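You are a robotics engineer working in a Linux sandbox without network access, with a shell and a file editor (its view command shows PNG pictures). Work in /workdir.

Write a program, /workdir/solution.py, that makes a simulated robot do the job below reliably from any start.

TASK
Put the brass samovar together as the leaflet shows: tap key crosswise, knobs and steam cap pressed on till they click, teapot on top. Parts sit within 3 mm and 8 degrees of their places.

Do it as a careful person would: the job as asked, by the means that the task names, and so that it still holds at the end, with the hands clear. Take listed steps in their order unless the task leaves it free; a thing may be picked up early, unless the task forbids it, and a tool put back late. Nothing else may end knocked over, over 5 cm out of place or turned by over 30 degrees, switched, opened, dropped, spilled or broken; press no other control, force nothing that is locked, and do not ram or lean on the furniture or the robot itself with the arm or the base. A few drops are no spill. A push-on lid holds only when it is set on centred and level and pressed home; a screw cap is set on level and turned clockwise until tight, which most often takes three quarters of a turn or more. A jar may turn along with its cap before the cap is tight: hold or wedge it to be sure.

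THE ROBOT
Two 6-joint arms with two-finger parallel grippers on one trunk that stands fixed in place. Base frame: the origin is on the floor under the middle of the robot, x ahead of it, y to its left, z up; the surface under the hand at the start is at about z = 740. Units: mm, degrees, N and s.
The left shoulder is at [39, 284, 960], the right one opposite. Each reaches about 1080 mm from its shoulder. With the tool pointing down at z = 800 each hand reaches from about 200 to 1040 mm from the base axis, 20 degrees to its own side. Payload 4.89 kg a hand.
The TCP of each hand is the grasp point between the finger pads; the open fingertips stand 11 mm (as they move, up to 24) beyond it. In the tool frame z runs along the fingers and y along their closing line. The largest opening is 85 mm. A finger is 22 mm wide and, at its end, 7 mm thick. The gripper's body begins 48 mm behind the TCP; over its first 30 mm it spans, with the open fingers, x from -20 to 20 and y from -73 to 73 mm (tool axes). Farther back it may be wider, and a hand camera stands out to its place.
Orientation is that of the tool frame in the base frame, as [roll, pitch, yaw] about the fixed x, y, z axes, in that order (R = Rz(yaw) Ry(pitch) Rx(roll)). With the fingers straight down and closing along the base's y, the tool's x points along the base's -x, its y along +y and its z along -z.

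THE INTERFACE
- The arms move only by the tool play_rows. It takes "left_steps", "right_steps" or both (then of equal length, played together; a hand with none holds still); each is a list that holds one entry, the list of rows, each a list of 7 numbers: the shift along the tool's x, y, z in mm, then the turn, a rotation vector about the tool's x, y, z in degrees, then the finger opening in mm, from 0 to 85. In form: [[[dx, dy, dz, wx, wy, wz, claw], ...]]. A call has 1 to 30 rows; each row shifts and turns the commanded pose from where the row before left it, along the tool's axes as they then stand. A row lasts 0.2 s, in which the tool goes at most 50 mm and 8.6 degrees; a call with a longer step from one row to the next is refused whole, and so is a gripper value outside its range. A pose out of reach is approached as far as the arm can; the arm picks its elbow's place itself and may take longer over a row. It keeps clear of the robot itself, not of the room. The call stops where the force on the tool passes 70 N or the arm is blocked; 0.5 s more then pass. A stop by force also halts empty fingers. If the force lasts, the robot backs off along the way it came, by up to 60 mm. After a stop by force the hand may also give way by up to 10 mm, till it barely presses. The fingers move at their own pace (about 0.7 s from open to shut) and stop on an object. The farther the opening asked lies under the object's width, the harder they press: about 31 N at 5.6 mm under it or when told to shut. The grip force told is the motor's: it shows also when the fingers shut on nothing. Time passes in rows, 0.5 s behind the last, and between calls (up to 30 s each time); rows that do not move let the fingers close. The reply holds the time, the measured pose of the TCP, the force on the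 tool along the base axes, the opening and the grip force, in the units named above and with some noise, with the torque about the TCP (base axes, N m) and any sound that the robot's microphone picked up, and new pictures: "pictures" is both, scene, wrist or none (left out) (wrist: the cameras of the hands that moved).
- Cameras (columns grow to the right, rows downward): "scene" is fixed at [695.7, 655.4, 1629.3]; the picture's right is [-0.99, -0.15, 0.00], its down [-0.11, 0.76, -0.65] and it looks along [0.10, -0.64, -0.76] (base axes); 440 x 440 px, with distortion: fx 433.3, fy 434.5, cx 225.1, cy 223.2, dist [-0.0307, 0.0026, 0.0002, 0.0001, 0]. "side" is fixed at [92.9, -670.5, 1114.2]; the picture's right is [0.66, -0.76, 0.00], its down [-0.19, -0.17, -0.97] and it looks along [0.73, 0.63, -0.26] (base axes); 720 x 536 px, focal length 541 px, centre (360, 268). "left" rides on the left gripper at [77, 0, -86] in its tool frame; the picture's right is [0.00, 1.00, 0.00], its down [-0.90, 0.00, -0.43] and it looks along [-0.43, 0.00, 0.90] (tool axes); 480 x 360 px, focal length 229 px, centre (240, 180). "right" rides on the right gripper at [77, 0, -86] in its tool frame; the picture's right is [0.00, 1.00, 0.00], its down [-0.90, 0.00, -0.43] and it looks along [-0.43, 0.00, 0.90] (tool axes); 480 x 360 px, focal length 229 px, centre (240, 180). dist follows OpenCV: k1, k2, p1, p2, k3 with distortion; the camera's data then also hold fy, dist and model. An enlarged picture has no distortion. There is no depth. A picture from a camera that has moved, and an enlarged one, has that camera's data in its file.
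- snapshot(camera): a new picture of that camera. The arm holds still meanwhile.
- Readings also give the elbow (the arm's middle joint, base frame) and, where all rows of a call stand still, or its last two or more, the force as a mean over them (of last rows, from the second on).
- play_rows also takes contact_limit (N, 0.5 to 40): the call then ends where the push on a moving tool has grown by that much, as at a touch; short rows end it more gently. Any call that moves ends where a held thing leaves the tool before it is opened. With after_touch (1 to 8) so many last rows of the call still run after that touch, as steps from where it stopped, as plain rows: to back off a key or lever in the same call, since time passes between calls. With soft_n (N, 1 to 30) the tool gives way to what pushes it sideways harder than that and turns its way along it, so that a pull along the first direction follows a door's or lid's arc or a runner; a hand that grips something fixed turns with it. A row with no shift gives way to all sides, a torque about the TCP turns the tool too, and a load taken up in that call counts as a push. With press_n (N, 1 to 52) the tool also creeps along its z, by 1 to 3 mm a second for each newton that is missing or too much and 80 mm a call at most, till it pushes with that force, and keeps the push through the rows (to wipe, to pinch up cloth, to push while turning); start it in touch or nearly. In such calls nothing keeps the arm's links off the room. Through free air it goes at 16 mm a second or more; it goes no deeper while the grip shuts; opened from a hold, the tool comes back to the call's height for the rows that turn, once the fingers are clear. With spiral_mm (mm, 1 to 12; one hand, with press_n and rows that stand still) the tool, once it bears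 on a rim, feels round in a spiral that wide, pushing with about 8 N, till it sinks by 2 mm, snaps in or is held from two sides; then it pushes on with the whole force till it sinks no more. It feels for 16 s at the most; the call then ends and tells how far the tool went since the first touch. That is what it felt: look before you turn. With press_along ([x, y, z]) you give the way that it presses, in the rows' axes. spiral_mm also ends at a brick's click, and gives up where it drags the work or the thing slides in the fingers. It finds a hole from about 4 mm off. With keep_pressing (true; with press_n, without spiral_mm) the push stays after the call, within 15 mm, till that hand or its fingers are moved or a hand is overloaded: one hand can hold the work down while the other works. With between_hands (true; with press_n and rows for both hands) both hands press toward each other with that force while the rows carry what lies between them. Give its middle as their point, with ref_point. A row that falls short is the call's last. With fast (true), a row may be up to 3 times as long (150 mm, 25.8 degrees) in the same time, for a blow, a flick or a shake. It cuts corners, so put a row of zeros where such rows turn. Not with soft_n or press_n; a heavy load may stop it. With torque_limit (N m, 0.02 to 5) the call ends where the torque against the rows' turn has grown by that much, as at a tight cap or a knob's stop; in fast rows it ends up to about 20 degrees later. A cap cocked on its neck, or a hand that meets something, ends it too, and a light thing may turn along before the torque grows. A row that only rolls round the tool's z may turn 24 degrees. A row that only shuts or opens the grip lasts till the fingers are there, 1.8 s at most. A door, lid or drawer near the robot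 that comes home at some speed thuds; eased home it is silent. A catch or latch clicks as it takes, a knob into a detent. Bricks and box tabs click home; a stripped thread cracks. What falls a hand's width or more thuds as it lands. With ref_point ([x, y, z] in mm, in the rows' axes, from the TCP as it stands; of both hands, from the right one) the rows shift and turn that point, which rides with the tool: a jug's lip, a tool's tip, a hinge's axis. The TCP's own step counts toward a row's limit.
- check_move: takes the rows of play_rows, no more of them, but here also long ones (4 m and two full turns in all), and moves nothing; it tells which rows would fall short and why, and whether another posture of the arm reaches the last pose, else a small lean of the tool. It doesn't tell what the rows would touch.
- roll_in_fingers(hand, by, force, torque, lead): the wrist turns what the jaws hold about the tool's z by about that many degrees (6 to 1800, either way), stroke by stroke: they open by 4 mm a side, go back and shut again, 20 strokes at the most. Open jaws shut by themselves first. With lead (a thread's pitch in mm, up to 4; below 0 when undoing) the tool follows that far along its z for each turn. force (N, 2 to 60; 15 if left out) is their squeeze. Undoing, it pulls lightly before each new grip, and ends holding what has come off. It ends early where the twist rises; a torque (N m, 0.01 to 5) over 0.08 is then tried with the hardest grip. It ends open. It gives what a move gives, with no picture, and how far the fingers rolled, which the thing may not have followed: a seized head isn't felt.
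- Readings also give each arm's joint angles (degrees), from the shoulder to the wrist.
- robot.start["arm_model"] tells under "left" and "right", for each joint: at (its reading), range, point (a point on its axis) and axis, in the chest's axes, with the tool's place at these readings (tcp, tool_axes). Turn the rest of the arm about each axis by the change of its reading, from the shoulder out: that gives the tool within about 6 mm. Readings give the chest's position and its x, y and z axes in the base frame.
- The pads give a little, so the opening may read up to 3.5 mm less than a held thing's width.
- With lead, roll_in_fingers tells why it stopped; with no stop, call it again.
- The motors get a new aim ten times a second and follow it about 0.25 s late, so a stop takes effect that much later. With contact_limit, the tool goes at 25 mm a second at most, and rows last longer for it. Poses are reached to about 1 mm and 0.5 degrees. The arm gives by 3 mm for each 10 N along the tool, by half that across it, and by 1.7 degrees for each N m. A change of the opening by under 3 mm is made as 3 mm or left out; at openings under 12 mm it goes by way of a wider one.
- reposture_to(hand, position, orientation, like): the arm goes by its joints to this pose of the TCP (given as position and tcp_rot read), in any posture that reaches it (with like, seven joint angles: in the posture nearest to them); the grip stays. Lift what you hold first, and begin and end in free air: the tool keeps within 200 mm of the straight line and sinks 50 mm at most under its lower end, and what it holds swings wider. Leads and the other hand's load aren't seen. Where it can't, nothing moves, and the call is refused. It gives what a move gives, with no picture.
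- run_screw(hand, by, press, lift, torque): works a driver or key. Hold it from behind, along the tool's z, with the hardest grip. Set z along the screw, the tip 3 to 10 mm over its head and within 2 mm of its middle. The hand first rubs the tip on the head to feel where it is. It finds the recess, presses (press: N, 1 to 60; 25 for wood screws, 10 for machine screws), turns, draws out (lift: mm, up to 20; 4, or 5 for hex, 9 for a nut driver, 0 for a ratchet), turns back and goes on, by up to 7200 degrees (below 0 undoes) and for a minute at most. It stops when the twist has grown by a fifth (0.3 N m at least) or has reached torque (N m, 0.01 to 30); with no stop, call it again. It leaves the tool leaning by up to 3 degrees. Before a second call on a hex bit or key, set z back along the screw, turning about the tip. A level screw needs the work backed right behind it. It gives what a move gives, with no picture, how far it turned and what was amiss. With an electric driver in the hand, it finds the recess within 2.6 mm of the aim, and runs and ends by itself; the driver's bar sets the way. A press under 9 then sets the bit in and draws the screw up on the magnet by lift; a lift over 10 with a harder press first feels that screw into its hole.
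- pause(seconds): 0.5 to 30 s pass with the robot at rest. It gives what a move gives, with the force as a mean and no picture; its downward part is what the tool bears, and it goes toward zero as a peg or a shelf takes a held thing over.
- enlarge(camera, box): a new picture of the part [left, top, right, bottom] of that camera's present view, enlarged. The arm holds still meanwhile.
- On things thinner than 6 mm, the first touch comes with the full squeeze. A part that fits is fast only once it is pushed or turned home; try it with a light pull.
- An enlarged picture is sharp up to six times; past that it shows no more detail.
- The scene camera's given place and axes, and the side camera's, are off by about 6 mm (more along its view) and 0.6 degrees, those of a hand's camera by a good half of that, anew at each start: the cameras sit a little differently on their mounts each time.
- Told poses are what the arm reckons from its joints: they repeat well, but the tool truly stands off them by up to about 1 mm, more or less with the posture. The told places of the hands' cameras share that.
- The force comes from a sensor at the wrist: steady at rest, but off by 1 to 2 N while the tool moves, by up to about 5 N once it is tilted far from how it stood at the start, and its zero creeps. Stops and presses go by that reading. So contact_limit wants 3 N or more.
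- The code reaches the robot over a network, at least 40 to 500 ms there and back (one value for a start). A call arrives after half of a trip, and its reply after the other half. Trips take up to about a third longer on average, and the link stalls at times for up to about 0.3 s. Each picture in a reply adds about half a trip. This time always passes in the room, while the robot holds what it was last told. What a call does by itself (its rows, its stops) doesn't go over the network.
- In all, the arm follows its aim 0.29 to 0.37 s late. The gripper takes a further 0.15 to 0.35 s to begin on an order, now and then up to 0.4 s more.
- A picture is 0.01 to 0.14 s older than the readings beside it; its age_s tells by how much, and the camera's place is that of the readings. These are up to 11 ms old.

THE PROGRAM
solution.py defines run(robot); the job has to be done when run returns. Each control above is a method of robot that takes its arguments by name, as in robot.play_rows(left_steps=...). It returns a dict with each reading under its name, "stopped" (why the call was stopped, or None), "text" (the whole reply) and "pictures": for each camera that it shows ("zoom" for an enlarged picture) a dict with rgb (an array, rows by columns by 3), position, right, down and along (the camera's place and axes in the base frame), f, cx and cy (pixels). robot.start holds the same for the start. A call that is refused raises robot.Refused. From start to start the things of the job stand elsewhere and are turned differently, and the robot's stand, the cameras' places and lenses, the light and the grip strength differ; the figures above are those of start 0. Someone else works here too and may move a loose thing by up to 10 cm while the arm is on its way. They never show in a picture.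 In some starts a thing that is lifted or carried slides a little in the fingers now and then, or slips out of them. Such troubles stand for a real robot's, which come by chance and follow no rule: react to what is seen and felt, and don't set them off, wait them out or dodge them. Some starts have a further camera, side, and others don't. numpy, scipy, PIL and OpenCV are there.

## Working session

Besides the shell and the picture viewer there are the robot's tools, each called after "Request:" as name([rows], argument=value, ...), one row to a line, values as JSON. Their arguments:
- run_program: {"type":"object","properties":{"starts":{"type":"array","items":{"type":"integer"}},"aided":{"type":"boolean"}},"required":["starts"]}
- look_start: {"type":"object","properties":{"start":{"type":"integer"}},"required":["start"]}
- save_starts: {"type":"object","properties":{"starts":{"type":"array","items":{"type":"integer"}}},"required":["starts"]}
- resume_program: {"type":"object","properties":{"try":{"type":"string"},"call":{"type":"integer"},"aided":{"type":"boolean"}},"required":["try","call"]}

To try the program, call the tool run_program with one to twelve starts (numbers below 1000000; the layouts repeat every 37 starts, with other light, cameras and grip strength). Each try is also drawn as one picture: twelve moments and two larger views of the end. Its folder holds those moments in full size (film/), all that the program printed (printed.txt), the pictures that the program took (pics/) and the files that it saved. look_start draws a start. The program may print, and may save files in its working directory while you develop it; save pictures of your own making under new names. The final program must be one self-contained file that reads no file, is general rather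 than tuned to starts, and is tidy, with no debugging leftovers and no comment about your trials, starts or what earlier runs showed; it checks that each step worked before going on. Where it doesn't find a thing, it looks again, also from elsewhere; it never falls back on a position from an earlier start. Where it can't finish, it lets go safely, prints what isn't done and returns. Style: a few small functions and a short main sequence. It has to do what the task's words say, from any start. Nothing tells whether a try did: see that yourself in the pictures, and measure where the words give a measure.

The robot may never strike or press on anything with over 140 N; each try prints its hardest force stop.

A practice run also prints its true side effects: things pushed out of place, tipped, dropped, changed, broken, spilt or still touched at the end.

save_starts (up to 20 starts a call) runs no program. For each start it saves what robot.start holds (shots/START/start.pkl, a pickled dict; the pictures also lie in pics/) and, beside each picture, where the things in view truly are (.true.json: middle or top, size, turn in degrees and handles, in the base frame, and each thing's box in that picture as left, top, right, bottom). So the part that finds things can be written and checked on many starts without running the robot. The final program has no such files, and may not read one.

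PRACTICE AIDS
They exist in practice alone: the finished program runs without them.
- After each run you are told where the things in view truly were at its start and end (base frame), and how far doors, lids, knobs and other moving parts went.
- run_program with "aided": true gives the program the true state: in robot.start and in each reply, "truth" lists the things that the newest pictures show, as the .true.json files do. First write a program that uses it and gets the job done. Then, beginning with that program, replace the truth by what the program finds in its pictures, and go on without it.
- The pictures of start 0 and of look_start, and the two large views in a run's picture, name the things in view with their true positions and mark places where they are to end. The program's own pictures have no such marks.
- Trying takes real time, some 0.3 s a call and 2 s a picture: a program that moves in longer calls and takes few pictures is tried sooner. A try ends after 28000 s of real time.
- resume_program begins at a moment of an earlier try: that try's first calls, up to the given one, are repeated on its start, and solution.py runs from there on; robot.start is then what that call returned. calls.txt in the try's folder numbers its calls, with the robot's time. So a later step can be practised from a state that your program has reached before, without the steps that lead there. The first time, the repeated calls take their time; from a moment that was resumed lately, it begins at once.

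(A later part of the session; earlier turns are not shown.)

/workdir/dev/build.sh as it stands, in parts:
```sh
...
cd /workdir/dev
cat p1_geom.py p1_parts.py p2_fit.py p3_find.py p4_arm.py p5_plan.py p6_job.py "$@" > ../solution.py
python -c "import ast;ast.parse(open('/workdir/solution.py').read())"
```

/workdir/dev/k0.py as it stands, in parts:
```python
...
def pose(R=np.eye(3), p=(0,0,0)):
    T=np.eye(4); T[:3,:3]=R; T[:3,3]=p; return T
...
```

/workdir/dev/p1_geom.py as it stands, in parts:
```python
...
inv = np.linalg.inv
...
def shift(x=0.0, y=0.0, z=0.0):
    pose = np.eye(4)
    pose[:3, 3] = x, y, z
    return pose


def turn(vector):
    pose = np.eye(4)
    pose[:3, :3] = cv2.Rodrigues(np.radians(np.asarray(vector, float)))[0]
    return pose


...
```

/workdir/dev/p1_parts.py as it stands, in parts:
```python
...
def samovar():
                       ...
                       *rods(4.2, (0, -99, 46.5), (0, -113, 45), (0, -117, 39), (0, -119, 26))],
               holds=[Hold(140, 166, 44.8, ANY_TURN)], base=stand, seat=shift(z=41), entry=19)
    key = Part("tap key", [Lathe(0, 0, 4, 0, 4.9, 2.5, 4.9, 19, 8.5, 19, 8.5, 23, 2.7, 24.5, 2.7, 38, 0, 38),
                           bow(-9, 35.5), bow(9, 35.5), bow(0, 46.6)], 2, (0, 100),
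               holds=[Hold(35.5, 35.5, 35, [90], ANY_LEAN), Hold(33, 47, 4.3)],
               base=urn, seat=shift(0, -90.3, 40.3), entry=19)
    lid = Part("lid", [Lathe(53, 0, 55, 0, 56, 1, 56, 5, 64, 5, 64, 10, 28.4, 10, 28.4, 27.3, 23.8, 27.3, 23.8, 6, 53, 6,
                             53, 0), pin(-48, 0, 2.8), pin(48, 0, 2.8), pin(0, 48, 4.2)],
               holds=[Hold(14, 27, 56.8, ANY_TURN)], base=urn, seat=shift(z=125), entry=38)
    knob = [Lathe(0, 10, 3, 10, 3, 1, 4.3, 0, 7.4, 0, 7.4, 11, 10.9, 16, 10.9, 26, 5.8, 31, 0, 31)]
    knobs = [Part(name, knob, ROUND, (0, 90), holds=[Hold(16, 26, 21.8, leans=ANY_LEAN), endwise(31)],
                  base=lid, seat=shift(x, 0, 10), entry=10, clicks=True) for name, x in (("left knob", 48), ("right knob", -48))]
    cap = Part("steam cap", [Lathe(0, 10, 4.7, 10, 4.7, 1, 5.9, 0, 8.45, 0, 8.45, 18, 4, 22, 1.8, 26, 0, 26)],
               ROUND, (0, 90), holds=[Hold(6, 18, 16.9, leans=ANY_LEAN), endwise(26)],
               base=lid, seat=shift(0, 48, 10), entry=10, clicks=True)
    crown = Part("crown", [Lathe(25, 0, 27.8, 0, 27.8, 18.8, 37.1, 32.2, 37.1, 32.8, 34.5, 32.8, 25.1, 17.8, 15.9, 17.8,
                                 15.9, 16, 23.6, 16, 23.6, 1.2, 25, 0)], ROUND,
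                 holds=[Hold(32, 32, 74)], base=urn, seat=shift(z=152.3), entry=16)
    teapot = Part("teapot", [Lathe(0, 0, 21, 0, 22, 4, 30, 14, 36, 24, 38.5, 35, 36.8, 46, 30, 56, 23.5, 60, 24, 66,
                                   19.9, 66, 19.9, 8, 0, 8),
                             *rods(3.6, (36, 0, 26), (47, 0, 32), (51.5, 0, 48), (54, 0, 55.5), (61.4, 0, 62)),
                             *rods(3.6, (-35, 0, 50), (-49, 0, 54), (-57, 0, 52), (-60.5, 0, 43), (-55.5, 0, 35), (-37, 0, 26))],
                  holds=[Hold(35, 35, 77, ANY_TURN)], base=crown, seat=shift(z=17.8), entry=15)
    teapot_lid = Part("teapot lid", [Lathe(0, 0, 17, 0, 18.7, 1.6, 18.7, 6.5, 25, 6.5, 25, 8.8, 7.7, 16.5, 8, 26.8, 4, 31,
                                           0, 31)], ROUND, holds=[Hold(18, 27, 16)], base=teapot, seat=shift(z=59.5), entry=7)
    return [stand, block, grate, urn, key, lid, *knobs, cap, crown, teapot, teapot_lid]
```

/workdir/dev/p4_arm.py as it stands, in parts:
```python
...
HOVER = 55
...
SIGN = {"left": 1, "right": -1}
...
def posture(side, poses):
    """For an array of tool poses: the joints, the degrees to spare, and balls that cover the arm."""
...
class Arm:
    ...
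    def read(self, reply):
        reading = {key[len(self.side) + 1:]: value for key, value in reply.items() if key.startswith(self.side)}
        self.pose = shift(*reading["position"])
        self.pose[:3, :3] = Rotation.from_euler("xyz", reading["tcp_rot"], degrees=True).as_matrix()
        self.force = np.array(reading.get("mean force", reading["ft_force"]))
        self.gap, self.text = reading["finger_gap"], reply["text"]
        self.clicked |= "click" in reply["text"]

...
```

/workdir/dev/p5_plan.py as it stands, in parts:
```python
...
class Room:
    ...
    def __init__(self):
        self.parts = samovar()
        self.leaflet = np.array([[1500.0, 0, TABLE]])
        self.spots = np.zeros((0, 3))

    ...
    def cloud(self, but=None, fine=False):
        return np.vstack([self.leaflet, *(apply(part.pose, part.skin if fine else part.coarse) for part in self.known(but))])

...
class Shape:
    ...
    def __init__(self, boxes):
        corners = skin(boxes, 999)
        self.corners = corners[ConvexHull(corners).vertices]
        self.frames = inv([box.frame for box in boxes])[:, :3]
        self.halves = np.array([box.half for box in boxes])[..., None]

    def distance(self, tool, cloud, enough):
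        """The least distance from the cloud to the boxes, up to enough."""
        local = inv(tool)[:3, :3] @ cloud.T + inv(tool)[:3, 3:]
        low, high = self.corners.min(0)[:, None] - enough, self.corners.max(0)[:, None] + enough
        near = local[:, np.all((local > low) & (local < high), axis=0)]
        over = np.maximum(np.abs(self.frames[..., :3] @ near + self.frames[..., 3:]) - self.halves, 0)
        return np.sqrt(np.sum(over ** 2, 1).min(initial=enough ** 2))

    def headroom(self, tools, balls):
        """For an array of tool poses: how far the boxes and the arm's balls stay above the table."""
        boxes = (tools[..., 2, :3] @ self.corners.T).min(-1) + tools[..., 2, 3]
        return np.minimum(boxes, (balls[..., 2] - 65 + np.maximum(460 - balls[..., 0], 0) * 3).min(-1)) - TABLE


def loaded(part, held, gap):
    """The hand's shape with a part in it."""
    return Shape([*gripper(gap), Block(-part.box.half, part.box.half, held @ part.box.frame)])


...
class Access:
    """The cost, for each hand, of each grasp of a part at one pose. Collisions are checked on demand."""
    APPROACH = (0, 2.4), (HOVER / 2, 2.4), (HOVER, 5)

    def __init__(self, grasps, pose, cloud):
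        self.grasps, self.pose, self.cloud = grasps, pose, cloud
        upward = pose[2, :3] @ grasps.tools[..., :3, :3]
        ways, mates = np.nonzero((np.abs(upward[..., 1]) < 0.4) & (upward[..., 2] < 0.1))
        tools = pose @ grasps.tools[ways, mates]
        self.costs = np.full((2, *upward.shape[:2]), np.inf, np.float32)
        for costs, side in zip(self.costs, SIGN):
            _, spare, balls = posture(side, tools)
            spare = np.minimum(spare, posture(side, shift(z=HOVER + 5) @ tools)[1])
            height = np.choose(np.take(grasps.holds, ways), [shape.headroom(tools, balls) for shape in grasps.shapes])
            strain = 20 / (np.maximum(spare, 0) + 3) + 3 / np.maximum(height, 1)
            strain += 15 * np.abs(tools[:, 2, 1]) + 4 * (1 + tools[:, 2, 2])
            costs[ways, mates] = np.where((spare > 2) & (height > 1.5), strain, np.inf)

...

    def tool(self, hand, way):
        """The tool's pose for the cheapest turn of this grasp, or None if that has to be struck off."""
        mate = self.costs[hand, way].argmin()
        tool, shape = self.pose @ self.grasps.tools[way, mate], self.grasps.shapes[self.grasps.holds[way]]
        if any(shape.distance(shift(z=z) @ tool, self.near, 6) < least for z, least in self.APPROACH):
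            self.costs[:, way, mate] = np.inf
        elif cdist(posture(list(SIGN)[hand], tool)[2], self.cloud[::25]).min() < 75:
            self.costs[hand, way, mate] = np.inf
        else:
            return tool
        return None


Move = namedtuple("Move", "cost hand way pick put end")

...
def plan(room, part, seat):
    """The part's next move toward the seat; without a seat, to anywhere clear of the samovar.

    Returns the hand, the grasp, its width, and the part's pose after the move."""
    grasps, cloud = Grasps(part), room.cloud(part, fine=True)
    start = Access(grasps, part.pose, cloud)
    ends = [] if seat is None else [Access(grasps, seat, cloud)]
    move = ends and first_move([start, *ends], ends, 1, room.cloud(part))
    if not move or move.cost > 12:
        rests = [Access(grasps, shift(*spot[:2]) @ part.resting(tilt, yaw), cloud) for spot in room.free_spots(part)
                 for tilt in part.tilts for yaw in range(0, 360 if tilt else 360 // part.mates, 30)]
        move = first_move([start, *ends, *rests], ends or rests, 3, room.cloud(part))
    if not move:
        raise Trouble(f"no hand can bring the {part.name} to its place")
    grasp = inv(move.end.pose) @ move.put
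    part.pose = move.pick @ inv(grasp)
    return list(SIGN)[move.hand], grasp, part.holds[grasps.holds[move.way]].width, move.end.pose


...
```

```bash
cd /workdir/dev; python - <<'E'
s=open('p5_plan.py').read()
old=s[s.index("    def headroom(self"):s.index("def loaded(")]
new='''    def clearance(self, tool, cloud):
        """The least distance from the cloud, up to 12 mm, on the way down to the tool's pose."""
        height, least = 0, 12
        while height < HOVER + 4 and least > 2:
            distance = self.distance(shift(z=height) @ tool, cloud, 25)
            least = min(least, distance)
            height += distance - least + 4
        return least

'''+old
s=s.replace(old,new)
s=s.replace('''Collisions are checked on demand."""
    APPROACH = (0, 2.4), (HOVER / 2, 2.4), (HOVER, 5)

''','''Collisions are checked on demand."""

''').replace("self.grasps, self.pose, self.cloud = grasps, pose, cloud\n","self.grasps, self.pose, self.cloud, self.checked = grasps, pose, cloud, set()\n")
old=s[s.index("    def tool(self, hand, way)"):s.index("Move = namedtuple")]
new='''    def tool(self, hand, way):
        """The tool's pose for the cheapest turn of this grasp, or None if its check has made it dearer."""
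        mate = self.costs[hand, way].argmin()
        tool, extra = self.pose @ self.grasps.tools[way, mate], np.zeros(2)
        if (way, mate) not in self.checked:
            self.checked.add((way, mate))
            room = self.grasps.shapes[self.grasps.holds[way]].clearance(tool, self.near)
            extra[:] = [12 / room - 1 if room > 2.4 and cdist(posture(side, tool)[2], self.cloud[::25]).min() > 75 else np.inf
                        for side in SIGN]
            self.costs[:, way, mate] += extra
        return tool if extra[hand] < 0.2 else None


'''
s=s.replace(old,new)
open('p5_plan.py','w').write(s)
s=open('p1_parts.py').read()
s=s.replace('(("left knob", 48), ("right knob", -48))','(("left knob", -48), ("right knob", 48))')
s=s.replace("base=crown, seat=shift(z=17.8), entry=15","base=crown, seat=shift(z=17.8) @ turn(180 * Z), entry=15")
s=s.replace("seat=shift(z=152.3)","seat=shift(z=153.7)").replace("seat=shift(z=125), entry=38","seat=shift(z=123.8), entry=38")
s=s.replace("base=lid, seat=shift(x, 0, 10)","base=lid, seat=shift(x, 0, 10.4)").replace("shift(0, 48, 10), entry","shift(0, 48, 10.4), entry")
open('p1_parts.py','w').write(s)
E
(OMP_NUM_THREADS=1 timeout 550 python tplan.py 0 1 2 3 4 5 6 7 8 9 > /tmp/a.txt 2>&1 &  OMP_NUM_THREADS=1 timeout 550 python tplan.py 10 11 12 13 14 15 16 17 18 19 > /tmp/b.txt 2>&1; wait); cat /tmp/a.txt /tmp/b.txt | cut -c1-150
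```

```text
0 [870. -50.]
  tap key    left  ASIDE w35 d12.0 e  0 | az -32 tilt 20 q6  -18 sp 24 | az  -0 tilt 20 q6    5 sp 60 | 21 8  0.5s 0.0s
  left knob  right LIE  w22 d 4.4 e  2 | az  52 tilt 20 q6  -45 sp 55 | az  30 tilt 20 q6   -2 sp 52 | 20 13  25.8s 0.1s
  steam cap  right REST w17 d 2.3 e -3 | az -43 tilt 20 q6   70 sp 52 | az 150 tilt 70 q6   11 sp 22 | 18 15  29.5s 0.0s
1 [870. -50.]
  left knob  right ASIDE w31 d 6.0 e -5 | az  37 tilt 30 q6  161 sp  9 | az  90 tilt  0 q6  105 sp 60 | 26 13  3.9s 0.2s
  right knob right ASIDE w22 d 6.0 e  2 | az-172 tilt  0 q6  -82 sp 54 | az 120 tilt  0 q6  -11 sp 60 | 29 11  2.8s 0.0s
  urn        left  REST w45 d12.0 e -0 | az -10 tilt 20 q6   -3 sp 26 | az -70 tilt 20 q6  -92 sp 48 | 18 12  2.0s 0.0s
  steam cap  right LIE  w17 d 5.0 e  3 | az -22 tilt  0 q6  -57 sp 56 | az-120 tilt  0 q6   39 sp 55 | 29 16  29.9s 0.0s
  steam cap  right REST w17 d 0.5 e -5 | az 150 tilt 60 q6   16 sp 36 | az  30 tilt 30 q6  -32 sp 57 | 10 17  27.4s 0.0s
2 [870. -50.]
  steam cap  right ASIDE w17 d 3.5 e  0 | az  23 tilt 10 q6  -16 sp 33 | az 120 tilt 10 q6 -109 sp 61 | 5 16  3.0s 0.0s
  steam cap  right REST w17 d 2.3 e -3 | az -60 tilt 20 q6   82 sp 53 | az 130 tilt 70 q6   17 sp 36 | 20 15  25.8s 0.0s
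3 [870.   0.]
  lid        right ASIDE w57 d 4.1 e  1 | az  54 tilt 10 q6  -39 sp 47 | az 110 tilt 10 q6 -130 sp 43 | 19 15  10.1s 0.0s
  steam cap  right REST w17 d 2.3 e -3 | az 113 tilt 20 q6 -110 sp 48 | az 120 tilt 70 q6   14 sp 38 | 39 34  33.2s 0.2s
4 [820. 100.]
  right knob right LIE  w22 d 3.9 e -5 | az  53 tilt 10 q6  -35 sp 51 | az -60 tilt 10 q6   72 sp 57 | 18 18  29.0s 0.0s
  steam cap  left  REST w17 d 2.3 e -3 | az   4 tilt 20 q6   36 sp 47 | az-110 tilt 70 q6   22 sp 29 | 18 18  28.1s 0.0s
5 [870.   0.]
  tap key    right ASIDE w35 d12.0 e -0 | az   0 tilt  0 q6   54 sp 52 | az   0 tilt  0 q6 -108 sp 61 | 18 24  0.5s 0.0s
  steam cap  right LIE  w26 d 3.5 e  7 | az  10 tilt 10 q6   -2 sp 22 | az  -0 tilt  0 q6   13 sp 60 | 16 14  31.0s 0.2s
10 [820.   0.]
  tap key    right ASIDE w35 d12.0 e -0 | az  -5 tilt 20 q6   22 sp 26 | az 120 tilt 20 q6 -115 sp 57 | 21 20  0.6s 0.1s
  left knob  right ASIDE w22 d 6.0 e  3 | az-158 tilt  0 q6  -92 sp 58 | az  90 tilt  0 q6   -4 sp 61 | 4 18  2.1s 0.1s
  steam cap  right REST w17 d 2.3 e -3 | az -68 tilt 20 q6   75 sp 49 | az 150 tilt 70 q6   11 sp 22 | 15 16  32.9s 0.0s
11 [870.   0.]
  lid        right REST w57 d 4.2 e  1 | az  89 tilt 20 q6  -82 sp 46 | az -60 tilt 20 q6   52 sp 57 | 15 23  25.6s 0.2s
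  steam cap  right REST w17 d 2.3 e -3 | az  21 tilt 20 q6  -37 sp 32 | az 120 tilt 70 q6   13 sp 40 | 25 19  34.0s 0.0s
12 [870.   0.]
  tap key    left  ASIDE w35 d12.0 e  0 | az   0 tilt  0 q6   26 sp 43 | az   0 tilt  0 q6 -105 sp 60 | 6 21  0.5s 0.0s
  steam cap  right REST w17 d 0.5 e -5 | az  53 tilt 60 q6  145 sp 28 | az 120 tilt 30 q6 -121 sp 49 | 35 40  29.2s 0.1s
  teapot     right REST w77 d12.0 e  0 | az   7 tilt 10 q6  -14 sp 32 | az -30 tilt 10 q6   32 sp 60 | 18 8  2.6s 0.0s
13 [820.   0.]
  tap key    left  ASIDE w35 d12.0 e  0 | az   0 tilt  0 q6   60 sp 57 | az   0 tilt  0 q6   86 sp 63 | 7 19  0.7s 0.1s
  steam cap  right REST w17 d 2.3 e -3 | az  38 tilt 20 q6  -25 sp 57 | az 130 tilt 70 q6   18 sp 34 | 9 20  26.1s 0.0s
14 [870.   0.]
  steam cap  left  REST w17 d 2.3 e -3 | az-142 tilt 20 q6 -117 sp 45 | az-110 tilt 70 q6   25 sp 26 | 22 35  26.3s 0.2s
15 [870.   0.]
  left knob  left  LIE  w22 d 3.9 e -5 | az  51 tilt 10 q6   78 sp 42 | az  60 tilt 10 q6   63 sp 59 | 23 21  23.7s 0.2s
  steam cap  right REST w17 d 2.3 e -3 | az 171 tilt 20 q6 -168 sp  5 | az 140 tilt 70 q6   16 sp 33 | 22 36  29.8s 0.0s
16 [870. 100.]
  right knob right ASIDE w22 d 2.6 e  6 | az  70 tilt 20 q6  126 sp 28 | az 150 tilt 20 q6   28 sp 56 | 21 13  4.0s 0.1s
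  steam cap  left  REST w17 d 0.5 e -5 | az   2 tilt 60 q6 -152 sp 21 | az -70 tilt 30 q6  -41 sp 54 | 29 22  29.2s 0.0s
```

```bash
cd /workdir/dev; OMP_NUM_THREADS=1 python -m cProfile -s cumtime tplan.py 14 2>&1 | head -50 | cut -c1-160
```

```text
14 [870.   0.]
  grate      left  seat w12 d 3.5 e  4 | az -20 tilt 20 q6  -12 sp 34 | az -20 tilt 20 q6   -1 sp 45 | 20 7  8.1s 0.1s
  urn        left  seat w45 d12.0 e  0 | az 116 tilt 20 q6  -64 sp 41 | az -60 tilt 20 q6  137 sp 36 | 12 29  0.2s 0.1s
  tap key    left  seat w35 d12.0 e -0 | az -35 tilt 10 q6  -15 sp 60 | az   0 tilt 10 q6   22 sp 56 | 26 8  0.1s 0.1s
  lid        right seat w57 d 5.0 e -0 | az 101 tilt 20 q6  -97 sp 45 | az  -0 tilt 20 q6   20 sp 41 | 17 19  1.8s 0.1s
  left knob  left  seat w22 d 3.5 e  0 | az-165 tilt 20 q6   27 sp 51 | az -60 tilt 70 q6  -29 sp 22 | 16 21  5.0s 0.1s
  right knob right seat w22 d 3.5 e  0 | az -99 tilt 30 q6  134 sp 39 | az  60 tilt 60 q6  143 sp 29 | 17 18  3.9s 0.0s
  steam cap  left  REST w17 d 2.3 e -3 | az-142 tilt 20 q6 -117 sp 45 | az-110 tilt 70 q6   25 sp 26 | 22 35  27.4s 0.2s
  steam cap  left  seat w17 d 2.7 e  6 | az  40 tilt 20 q6   43 sp 59 | az -20 tilt 20 q6   -2 sp 24 | 15 13  6.5s 0.1s
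  crown      right seat w74 d12.0 e -0 | az-110 tilt 20 q6  119 sp 54 | az  30 tilt 20 q6  -11 sp 40 | 18 22  0.1s 0.1s
  teapot     right seat w77 d 8.0 e  0 | az 160 tilt 20 q6   15 sp 48 | az  50 tilt 20 q6  148 sp 25 | 13 20  0.2s 0.1s
  teapot lid left  seat w16 d 3.5 e  4 | az  38 tilt 20 q6   54 sp 57 | az -20 tilt 20 q6   -1 sp 30 | 15 15  0.2s 0.1s
         3205878 function calls (3190669 primitive calls) in 58.381 seconds

   Ordered by: cumulative time

   ncalls  tottime  percall  cumtime  percall filename:lineno(function)
    402/1    0.009    0.000   58.382   58.382 {built-in method builtins.exec}
        1    0.000    0.000   58.382   58.382 tplan.py:1(<module>)
        1    0.008    0.008   57.281   57.281 tplan.py:18(trial)
       11    0.005    0.000   53.408    4.855 p5_plan.py:214(plan)
       37    0.283    0.008   52.108    1.408 p5_plan.py:174(shared_grasp)
       12    0.001    0.000   50.386    4.199 p5_plan.py:199(first_move)
     4374    0.359    0.000   49.438    0.011 p5_plan.py:158(tool)
     4329    0.832    0.000   47.507    0.011 p5_plan.py:69(clearance)
    14455   39.474    0.003   47.257    0.003 p5_plan.py:61(distance)
   129276    8.626    0.000    8.626    0.000 {method 'reduce' of 'numpy.ufunc' objects}
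    34375    0.138    0.000    5.602    0.000 fromnumeric.py:2338(sum)
    34380    0.149    0.000    5.429    0.000 fromnumeric.py:69(_wrapreduction)
     4980    1.766    0.000    3.561    0.001 p4_arm.py:15(posture)
    55970    0.085    0.000    3.153    0.000 {method 'min' of 'numpy.ndarray' objects}
    56029    0.040    0.000    3.068    0.000 _methods.py:45(_amin)
       99    0.311    0.003    2.968    0.030 p5_plan.py:140(__init__)
        8    0.002    0.000    2.841    0.355 p5_plan.py:233(hemmed_in)
       57    0.005    0.000    2.549    0.045 __init__.py:1(<module>)
       33    0.011    0.000    1.339    0.041 p5_plan.py:89(route)
    29397    0.651    0.000    1.228    0.000 _linalg.py:557(inv)
    490/1    0.004    0.000    1.001    1.001 <frozen importlib._bootstrap>:1349(_find_and_load)
    489/1    0.003    0.000    1.001    1.001 <frozen importlib._bootstrap>:1304(_find_and_load_unlocked)
    470/1    0.002    0.000    1.001    1.001 <frozen importlib._bootstrap>:911(_load_unlocked)
    382/1    0.003    0.000    1.001    1.001 <frozen importlib._bootstrap_external>:1017(exec_module)
   1163/3    0.002    0.000    0.997    0.332 <frozen importlib._bootstrap>:480(_call_with_frames_removed)
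        1    0.000    0.000    0.996    0.996 lib.py:1(<module>)
        1    0.000    0.000    0.839    0.839 p1_geom.py:1(<module>)
        2    0.000    0.000    0.824    0.412 _support_alternative_backends.py:1(<module>)
   367/73    0.001    0.000    0.818    0.011 <frozen importlib._bootstrap>:1398(_handle_fromlist)
   465/41    0.001    0.000    0.752    0.018 {built-in method builtins.__import__}
     1472    0.012    0.000    0.725    0.000 p5_plan.py:91(room)
      145    0.001    0.000    0.711    0.005 {built-in method builtins.all}
     1513    0.006    0.000    0.711    0.000 p5_plan.py:100(<genexpr>)
```

```bash
cd /workdir/dev; python - <<'E'
s=open('p5_plan.py').read()
old=s[s.index("    def clearance(self"):s.index("    def headroom(self")]
new='''    def clearance(self, tool, cloud, enough):
        """The least distance from the cloud, up to enough, on the way down to the tool's pose."""
        height, least = 0, enough
        while height < HOVER + 4 and least > 2:
            distance = self.distance(shift(z=height) @ tool, cloud, enough + 12)
            least = min(least, distance)
            height += distance - least + 4
        return least

'''
s=s.replace(old,new)
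s=s.replace('''        self.frames = inv([box.frame for box in boxes])[:, :3]
        self.halves = np.array([box.half for box in boxes])[..., None]
''','''        self.frames = np.float32(inv([box.frame for box in boxes])[:, :3])
        self.halves = np.float32([box.half for box in boxes])[..., None]
''')
s=s.replace("near = local[:, np.all((local > low) & (local < high), axis=0)]","near = np.float32(local[:, np.all((local > low) & (local < high), axis=0)])")
s=s.replace('''.clearance(tool, self.near)
            extra[:] = [12 / room - 1 if room > 2.4 and cdist(posture(side, tool)[2], self.cloud[::25]).min() > 75 else np.inf
                        for side in SIGN]
''','''.clearance(tool, self.near, self.margin)
            extra[:] = [0.6 * (self.margin - room) if room > 2.4 and cdist(posture(side, tool)[2], self.cloud[::25]).min() > 75
                        else np.inf for side in SIGN]
''')
s=s.replace('''    def __init__(self, grasps, pose, cloud):
        self.grasps, self.pose, self.cloud, self.checked = grasps, pose, cloud, set()
''','''    def __init__(self, grasps, pose, cloud, margin=9):
        self.grasps, self.pose, self.cloud, self.margin, self.checked = grasps, pose, cloud, margin, set()
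''').replace("[Access(grasps, seat, cloud)]","[Access(grasps, seat, cloud, 3.5)]")
open('p5_plan.py','w').write(s)
E
(OMP_NUM_THREADS=1 timeout 550 python tplan.py 0 1 2 3 4 5 6 7 8 9 > /tmp/a.txt 2>&1 &  OMP_NUM_THREADS=1 timeout 550 python tplan.py 10 11 12 13 14 15 16 17 18 19 > /tmp/b.txt 2>&1; wait); cat /tmp/a.txt /tmp/b.txt | cut -c1-150
```

```text
0 [870. -50.]
  tap key    left  ASIDE w35 d12.0 e  0 | az -32 tilt 20 q6  -18 sp 24 | az  -0 tilt 20 q6    5 sp 60 | 21 8  0.5s 0.0s
  left knob  right LIE  w22 d 4.4 e  2 | az  52 tilt 20 q6  -45 sp 55 | az  90 tilt 20 q6  -88 sp 50 | 20 7  9.1s 0.0s
  steam cap  right REST w17 d 2.3 e -3 | az -43 tilt 20 q6   70 sp 52 | az  40 tilt 70 q6  149 sp 20 | 16 21  10.5s 0.0s
1 [870. -50.]
  left knob  right ASIDE w31 d 6.0 e -5 | az  37 tilt 30 q6  161 sp  9 | az  90 tilt  0 q6  105 sp 60 | 26 13  3.8s 0.1s
  right knob right ASIDE w22 d 6.0 e  2 | az-172 tilt  0 q6  -82 sp 54 | az 120 tilt  0 q6  -11 sp 60 | 29 11  2.4s 0.0s
  urn        left  REST w45 d12.0 e -0 | az -10 tilt 20 q6   -3 sp 26 | az -70 tilt 20 q6  -92 sp 48 | 18 12  2.3s 0.0s
  steam cap  right LIE  w17 d 5.0 e  3 | az -22 tilt  0 q6  -57 sp 56 | az-120 tilt  0 q6   39 sp 55 | 31 16  9.5s 0.0s
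  steam cap  right REST w17 d 0.5 e -5 | az 150 tilt 60 q6   16 sp 36 | az  30 tilt 30 q6  -32 sp 57 | 10 17  9.9s 0.0s
2 [870. -50.]
  steam cap  right ASIDE w17 d 3.5 e  0 | az  23 tilt 10 q6  -16 sp 33 | az 120 tilt 10 q6 -109 sp 61 | 5 16  3.7s 0.0s
  steam cap  right REST w17 d 2.3 e -3 | az -60 tilt 20 q6   82 sp 53 | az 130 tilt 70 q6   17 sp 36 | 18 15  6.2s 0.0s
3 [870.   0.]
  lid        right ASIDE w57 d 3.5 e  3 | az  54 tilt 20 q6  -39 sp 49 | az 110 tilt 20 q6 -134 sp 39 | 19 15  7.8s 0.0s
  steam cap  right REST w17 d 2.3 e -3 | az 113 tilt 20 q6 -110 sp 48 | az 120 tilt 70 q6   14 sp 38 | 38 34  10.9s 0.1s
4 [820. 100.]
  right knob right LIE  w22 d 3.9 e -5 | az  53 tilt 10 q6  -35 sp 51 | az 150 tilt 10 q6 -139 sp 34 | 18 16  9.8s 0.0s
  steam cap  left  REST w17 d 2.3 e -3 | az   4 tilt 20 q6   36 sp 47 | az-110 tilt 70 q6   22 sp 29 | 18 18  9.6s 0.1s
5 [870.   0.]
  tap key    right ASIDE w35 d12.0 e -0 | az   0 tilt  0 q6   54 sp 52 | az   0 tilt  0 q6 -108 sp 61 | 18 24  0.4s 0.0s
  steam cap  right LIE  w26 d 3.5 e  7 | az  10 tilt 10 q6   -2 sp 22 | az  30 tilt  0 q6  -17 sp 60 | 13 14  10.0s 0.1s
  steam cap  left  REST w17 d 2.3 e -3 | az -60 tilt 20 q6  -29 sp 50 | az-120 tilt 70 q6   15 sp 40 | 21 24  9.6s 0.0s
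6 [820.   0.]
  left knob  left  ASIDE w22 d 6.0 e  3 | az -14 tilt  0 q6  -92 sp 43 | az  90 tilt  0 q6    5 sp 59 | 13 17  2.5s 0.0s
  steam cap  right ASIDE w17 d 5.0 e -0 | az-122 tilt  0 q6   53 sp 55 | az  30 tilt  0 q6 -104 sp 62 | 17 24  2.7s 0.0s
  steam cap  left  REST w17 d 2.3 e -3 | az -60 tilt 20 q6  -32 sp 53 | az-120 tilt 70 q6   17 sp 34 | 21 28  9.9s 0.1s
7 [820.   0.]
  tap key    left  ASIDE w 4 d-2.8 e  4 | az  -4 tilt 30 q6   12 sp 22 | az -30 tilt 30 q6    3 sp 46 | 22 12  0.5s 0.1s
  steam cap  left  REST w17 d 2.3 e -3 | az-138 tilt 20 q6 -133 sp 40 | az-120 tilt 70 q6   17 sp 34 | 22 34  10.9s 0.1s
8 [820.  50.]
  tap key    left  ASIDE w35 d12.0 e  0 | az   0 tilt  0 q6  -26 sp 49 | az   0 tilt  0 q6   92 sp 61 | 10 19  0.3s 0.0s
  steam cap  left  LIE  w17 d 5.0 e -3 | az -41 tilt  0 q6 -102 sp 47 | az -30 tilt  0 q6 -111 sp 55 | 22 13  10.0s 0.1s
  steam cap  left  REST w17 d 2.3 e -3 | az-120 tilt 20 q6 -119 sp 54 | az-110 tilt 70 q6   25 sp 26 | 4 32  8.7s 0.1s
9 [820.   0.]
  tap key    right ASIDE w35 d12.0 e  0 | az  55 tilt 30 q6  144 sp 24 | az 150 tilt 30 q6   25 sp 59 | 8 16  0.4s 0.0s
  steam cap  right REST w17 d 3.5 e -7 | az 137 tilt 70 q6   19 sp 33 | az -30 tilt 20 q6   33 sp 59 | 27 15  10.4s 0.0s
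10 [820.   0.]
  tap key    right ASIDE w35 d12.0 e -0 | az  -5 tilt 20 q6   22 sp 26 | az 120 tilt 20 q6 -115 sp 57 | 21 20  0.5s 0.1s
  left knob  right ASIDE w22 d 6.0 e  3 | az-158 tilt  0 q6  -92 sp 58 | az  90 tilt  0 q6   -4 sp 61 | 4 18  1.9s 0.1s
  steam cap  right REST w17 d 2.3 e -3 | az -68 tilt 20 q6   75 sp 49 | az 150 tilt 70 q6   11 sp 22 | 19 16  12.3s 0.0s
11 [870.   0.]
  lid        right REST w57 d 4.2 e  1 | az  59 tilt 20 q6  -50 sp 50 | az -90 tilt 20 q6   84 sp 53 | 18 23  12.5s 0.2s
  steam cap  right REST w17 d 2.3 e -3 | az  21 tilt 20 q6  -37 sp 32 | az 120 tilt 70 q6   13 sp 40 | 14 19  11.8s 0.0s
12 [870.   0.]
  tap key    left  ASIDE w35 d12.0 e  0 | az   0 tilt  0 q6   26 sp 43 | az   0 tilt  0 q6 -105 sp 60 | 8 21  0.5s 0.0s
  steam cap  right REST w17 d 0.5 e -5 | az  53 tilt 60 q6  145 sp 28 | az 110 tilt 30 q6 -124 sp 49 | 33 38  9.6s 0.2s
  teapot     right REST w77 d12.0 e  0 | az   7 tilt 10 q6  -14 sp 32 | az -30 tilt 10 q6   32 sp 60 | 18 8  2.0s 0.1s
13 [820.   0.]
  tap key    left  ASIDE w35 d12.0 e  0 | az   0 tilt  0 q6   60 sp 57 | az   0 tilt  0 q6   86 sp 63 | 21 19  0.4s 0.0s
  steam cap  right REST w17 d 2.3 e -3 | az  38 tilt 20 q6  -25 sp 57 | az 130 tilt 70 q6   18 sp 34 | 8 20  7.1s 0.0s
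14 [870.   0.]
  steam cap  left  REST w17 d 2.3 e -3 | az-142 tilt 20 q6 -117 sp 45 | az-110 tilt 70 q6   25 sp 26 | 22 35  9.5s 0.1s
15 [870.   0.]
  left knob  right LIE  w22 d 3.9 e -5 | az  51 tilt 10 q6  -35 sp 53 | az 120 tilt 10 q6 -113 sp 60 | 12 11  9.2s 0.0s
  steam cap  right REST w17 d 2.3 e -3 | az 171 tilt 20 q6 -168 sp  5 | az 140 tilt 70 q6   16 sp 33 | 22 36  9.6s 0.1s
16 [870. 100.]
  right knob right ASIDE w22 d 2.6 e  6 | az  70 tilt 20 q6  126 sp 28 | az 150 tilt 20 q6   28 sp 56 | 21 13  2.9s 0.1s
  steam cap  left  REST w17 d 2.3 e -3 | az   2 tilt 20 q6   38 sp 42 | az  90 tilt 70 q6  -27 sp 22 | 20 20  9.8s 0.0s
17 [820. -50.]
  left knob  left  ASIDE w22 d 4.7 e  6 | az -30 tilt 30 q6  -12 sp 13 | az  30 tilt 30 q6   36 sp 54 | 23 11  2.4s 0.0s
  steam cap  right REST w17 d 2.3 e -3 | az -49 tilt 20 q6   53 sp 37 | az  40 tilt 70 q6  151 sp 21 | 16 20  9.5s 0.0s
18 [820.   0.]
  steam cap  right LIE  w26 d 3.5 e  7 | az  -2 tilt 20 q6    4 sp 37 | az  30 tilt  0 q6  -24 sp 60 | 17 8  10.5s 0.0s
  steam cap  right REST w17 d 2.3 e -3 | az -60 tilt 20 q6   72 sp 54 | az  40 tilt 70 q6  151 sp 21 | 15 19  11.2s 0.0s
19 [870.   0.]
  left knob  left  ASIDE w22 d 4.4 e  2 | az -24 tilt 20 q6  -12 sp 36 | az -90 tilt 20 q6  -73 sp 56 | 5 11  2.4s 0.1s
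  steam cap  right LIE  w17 d 4.1 e  3 | az  33 tilt 10 q6  -32 sp 35 | az -60 tilt 10 q6   64 sp 51 | 11 15  10.2s 0.0s
  steam cap  right REST w17 d 0.5 e -5 | az 120 tilt 60 q6   27 sp 37 | az -30 tilt 30 q6   33 sp 51 | 12 15  9.6s 0.0s
  teapot     right REST w77 d12.0 e  0 | az   4 tilt 10 q6  -16 sp 35 | az -30 tilt 10 q6   32 sp 60 | 16 9  1.9s 0.1s
```

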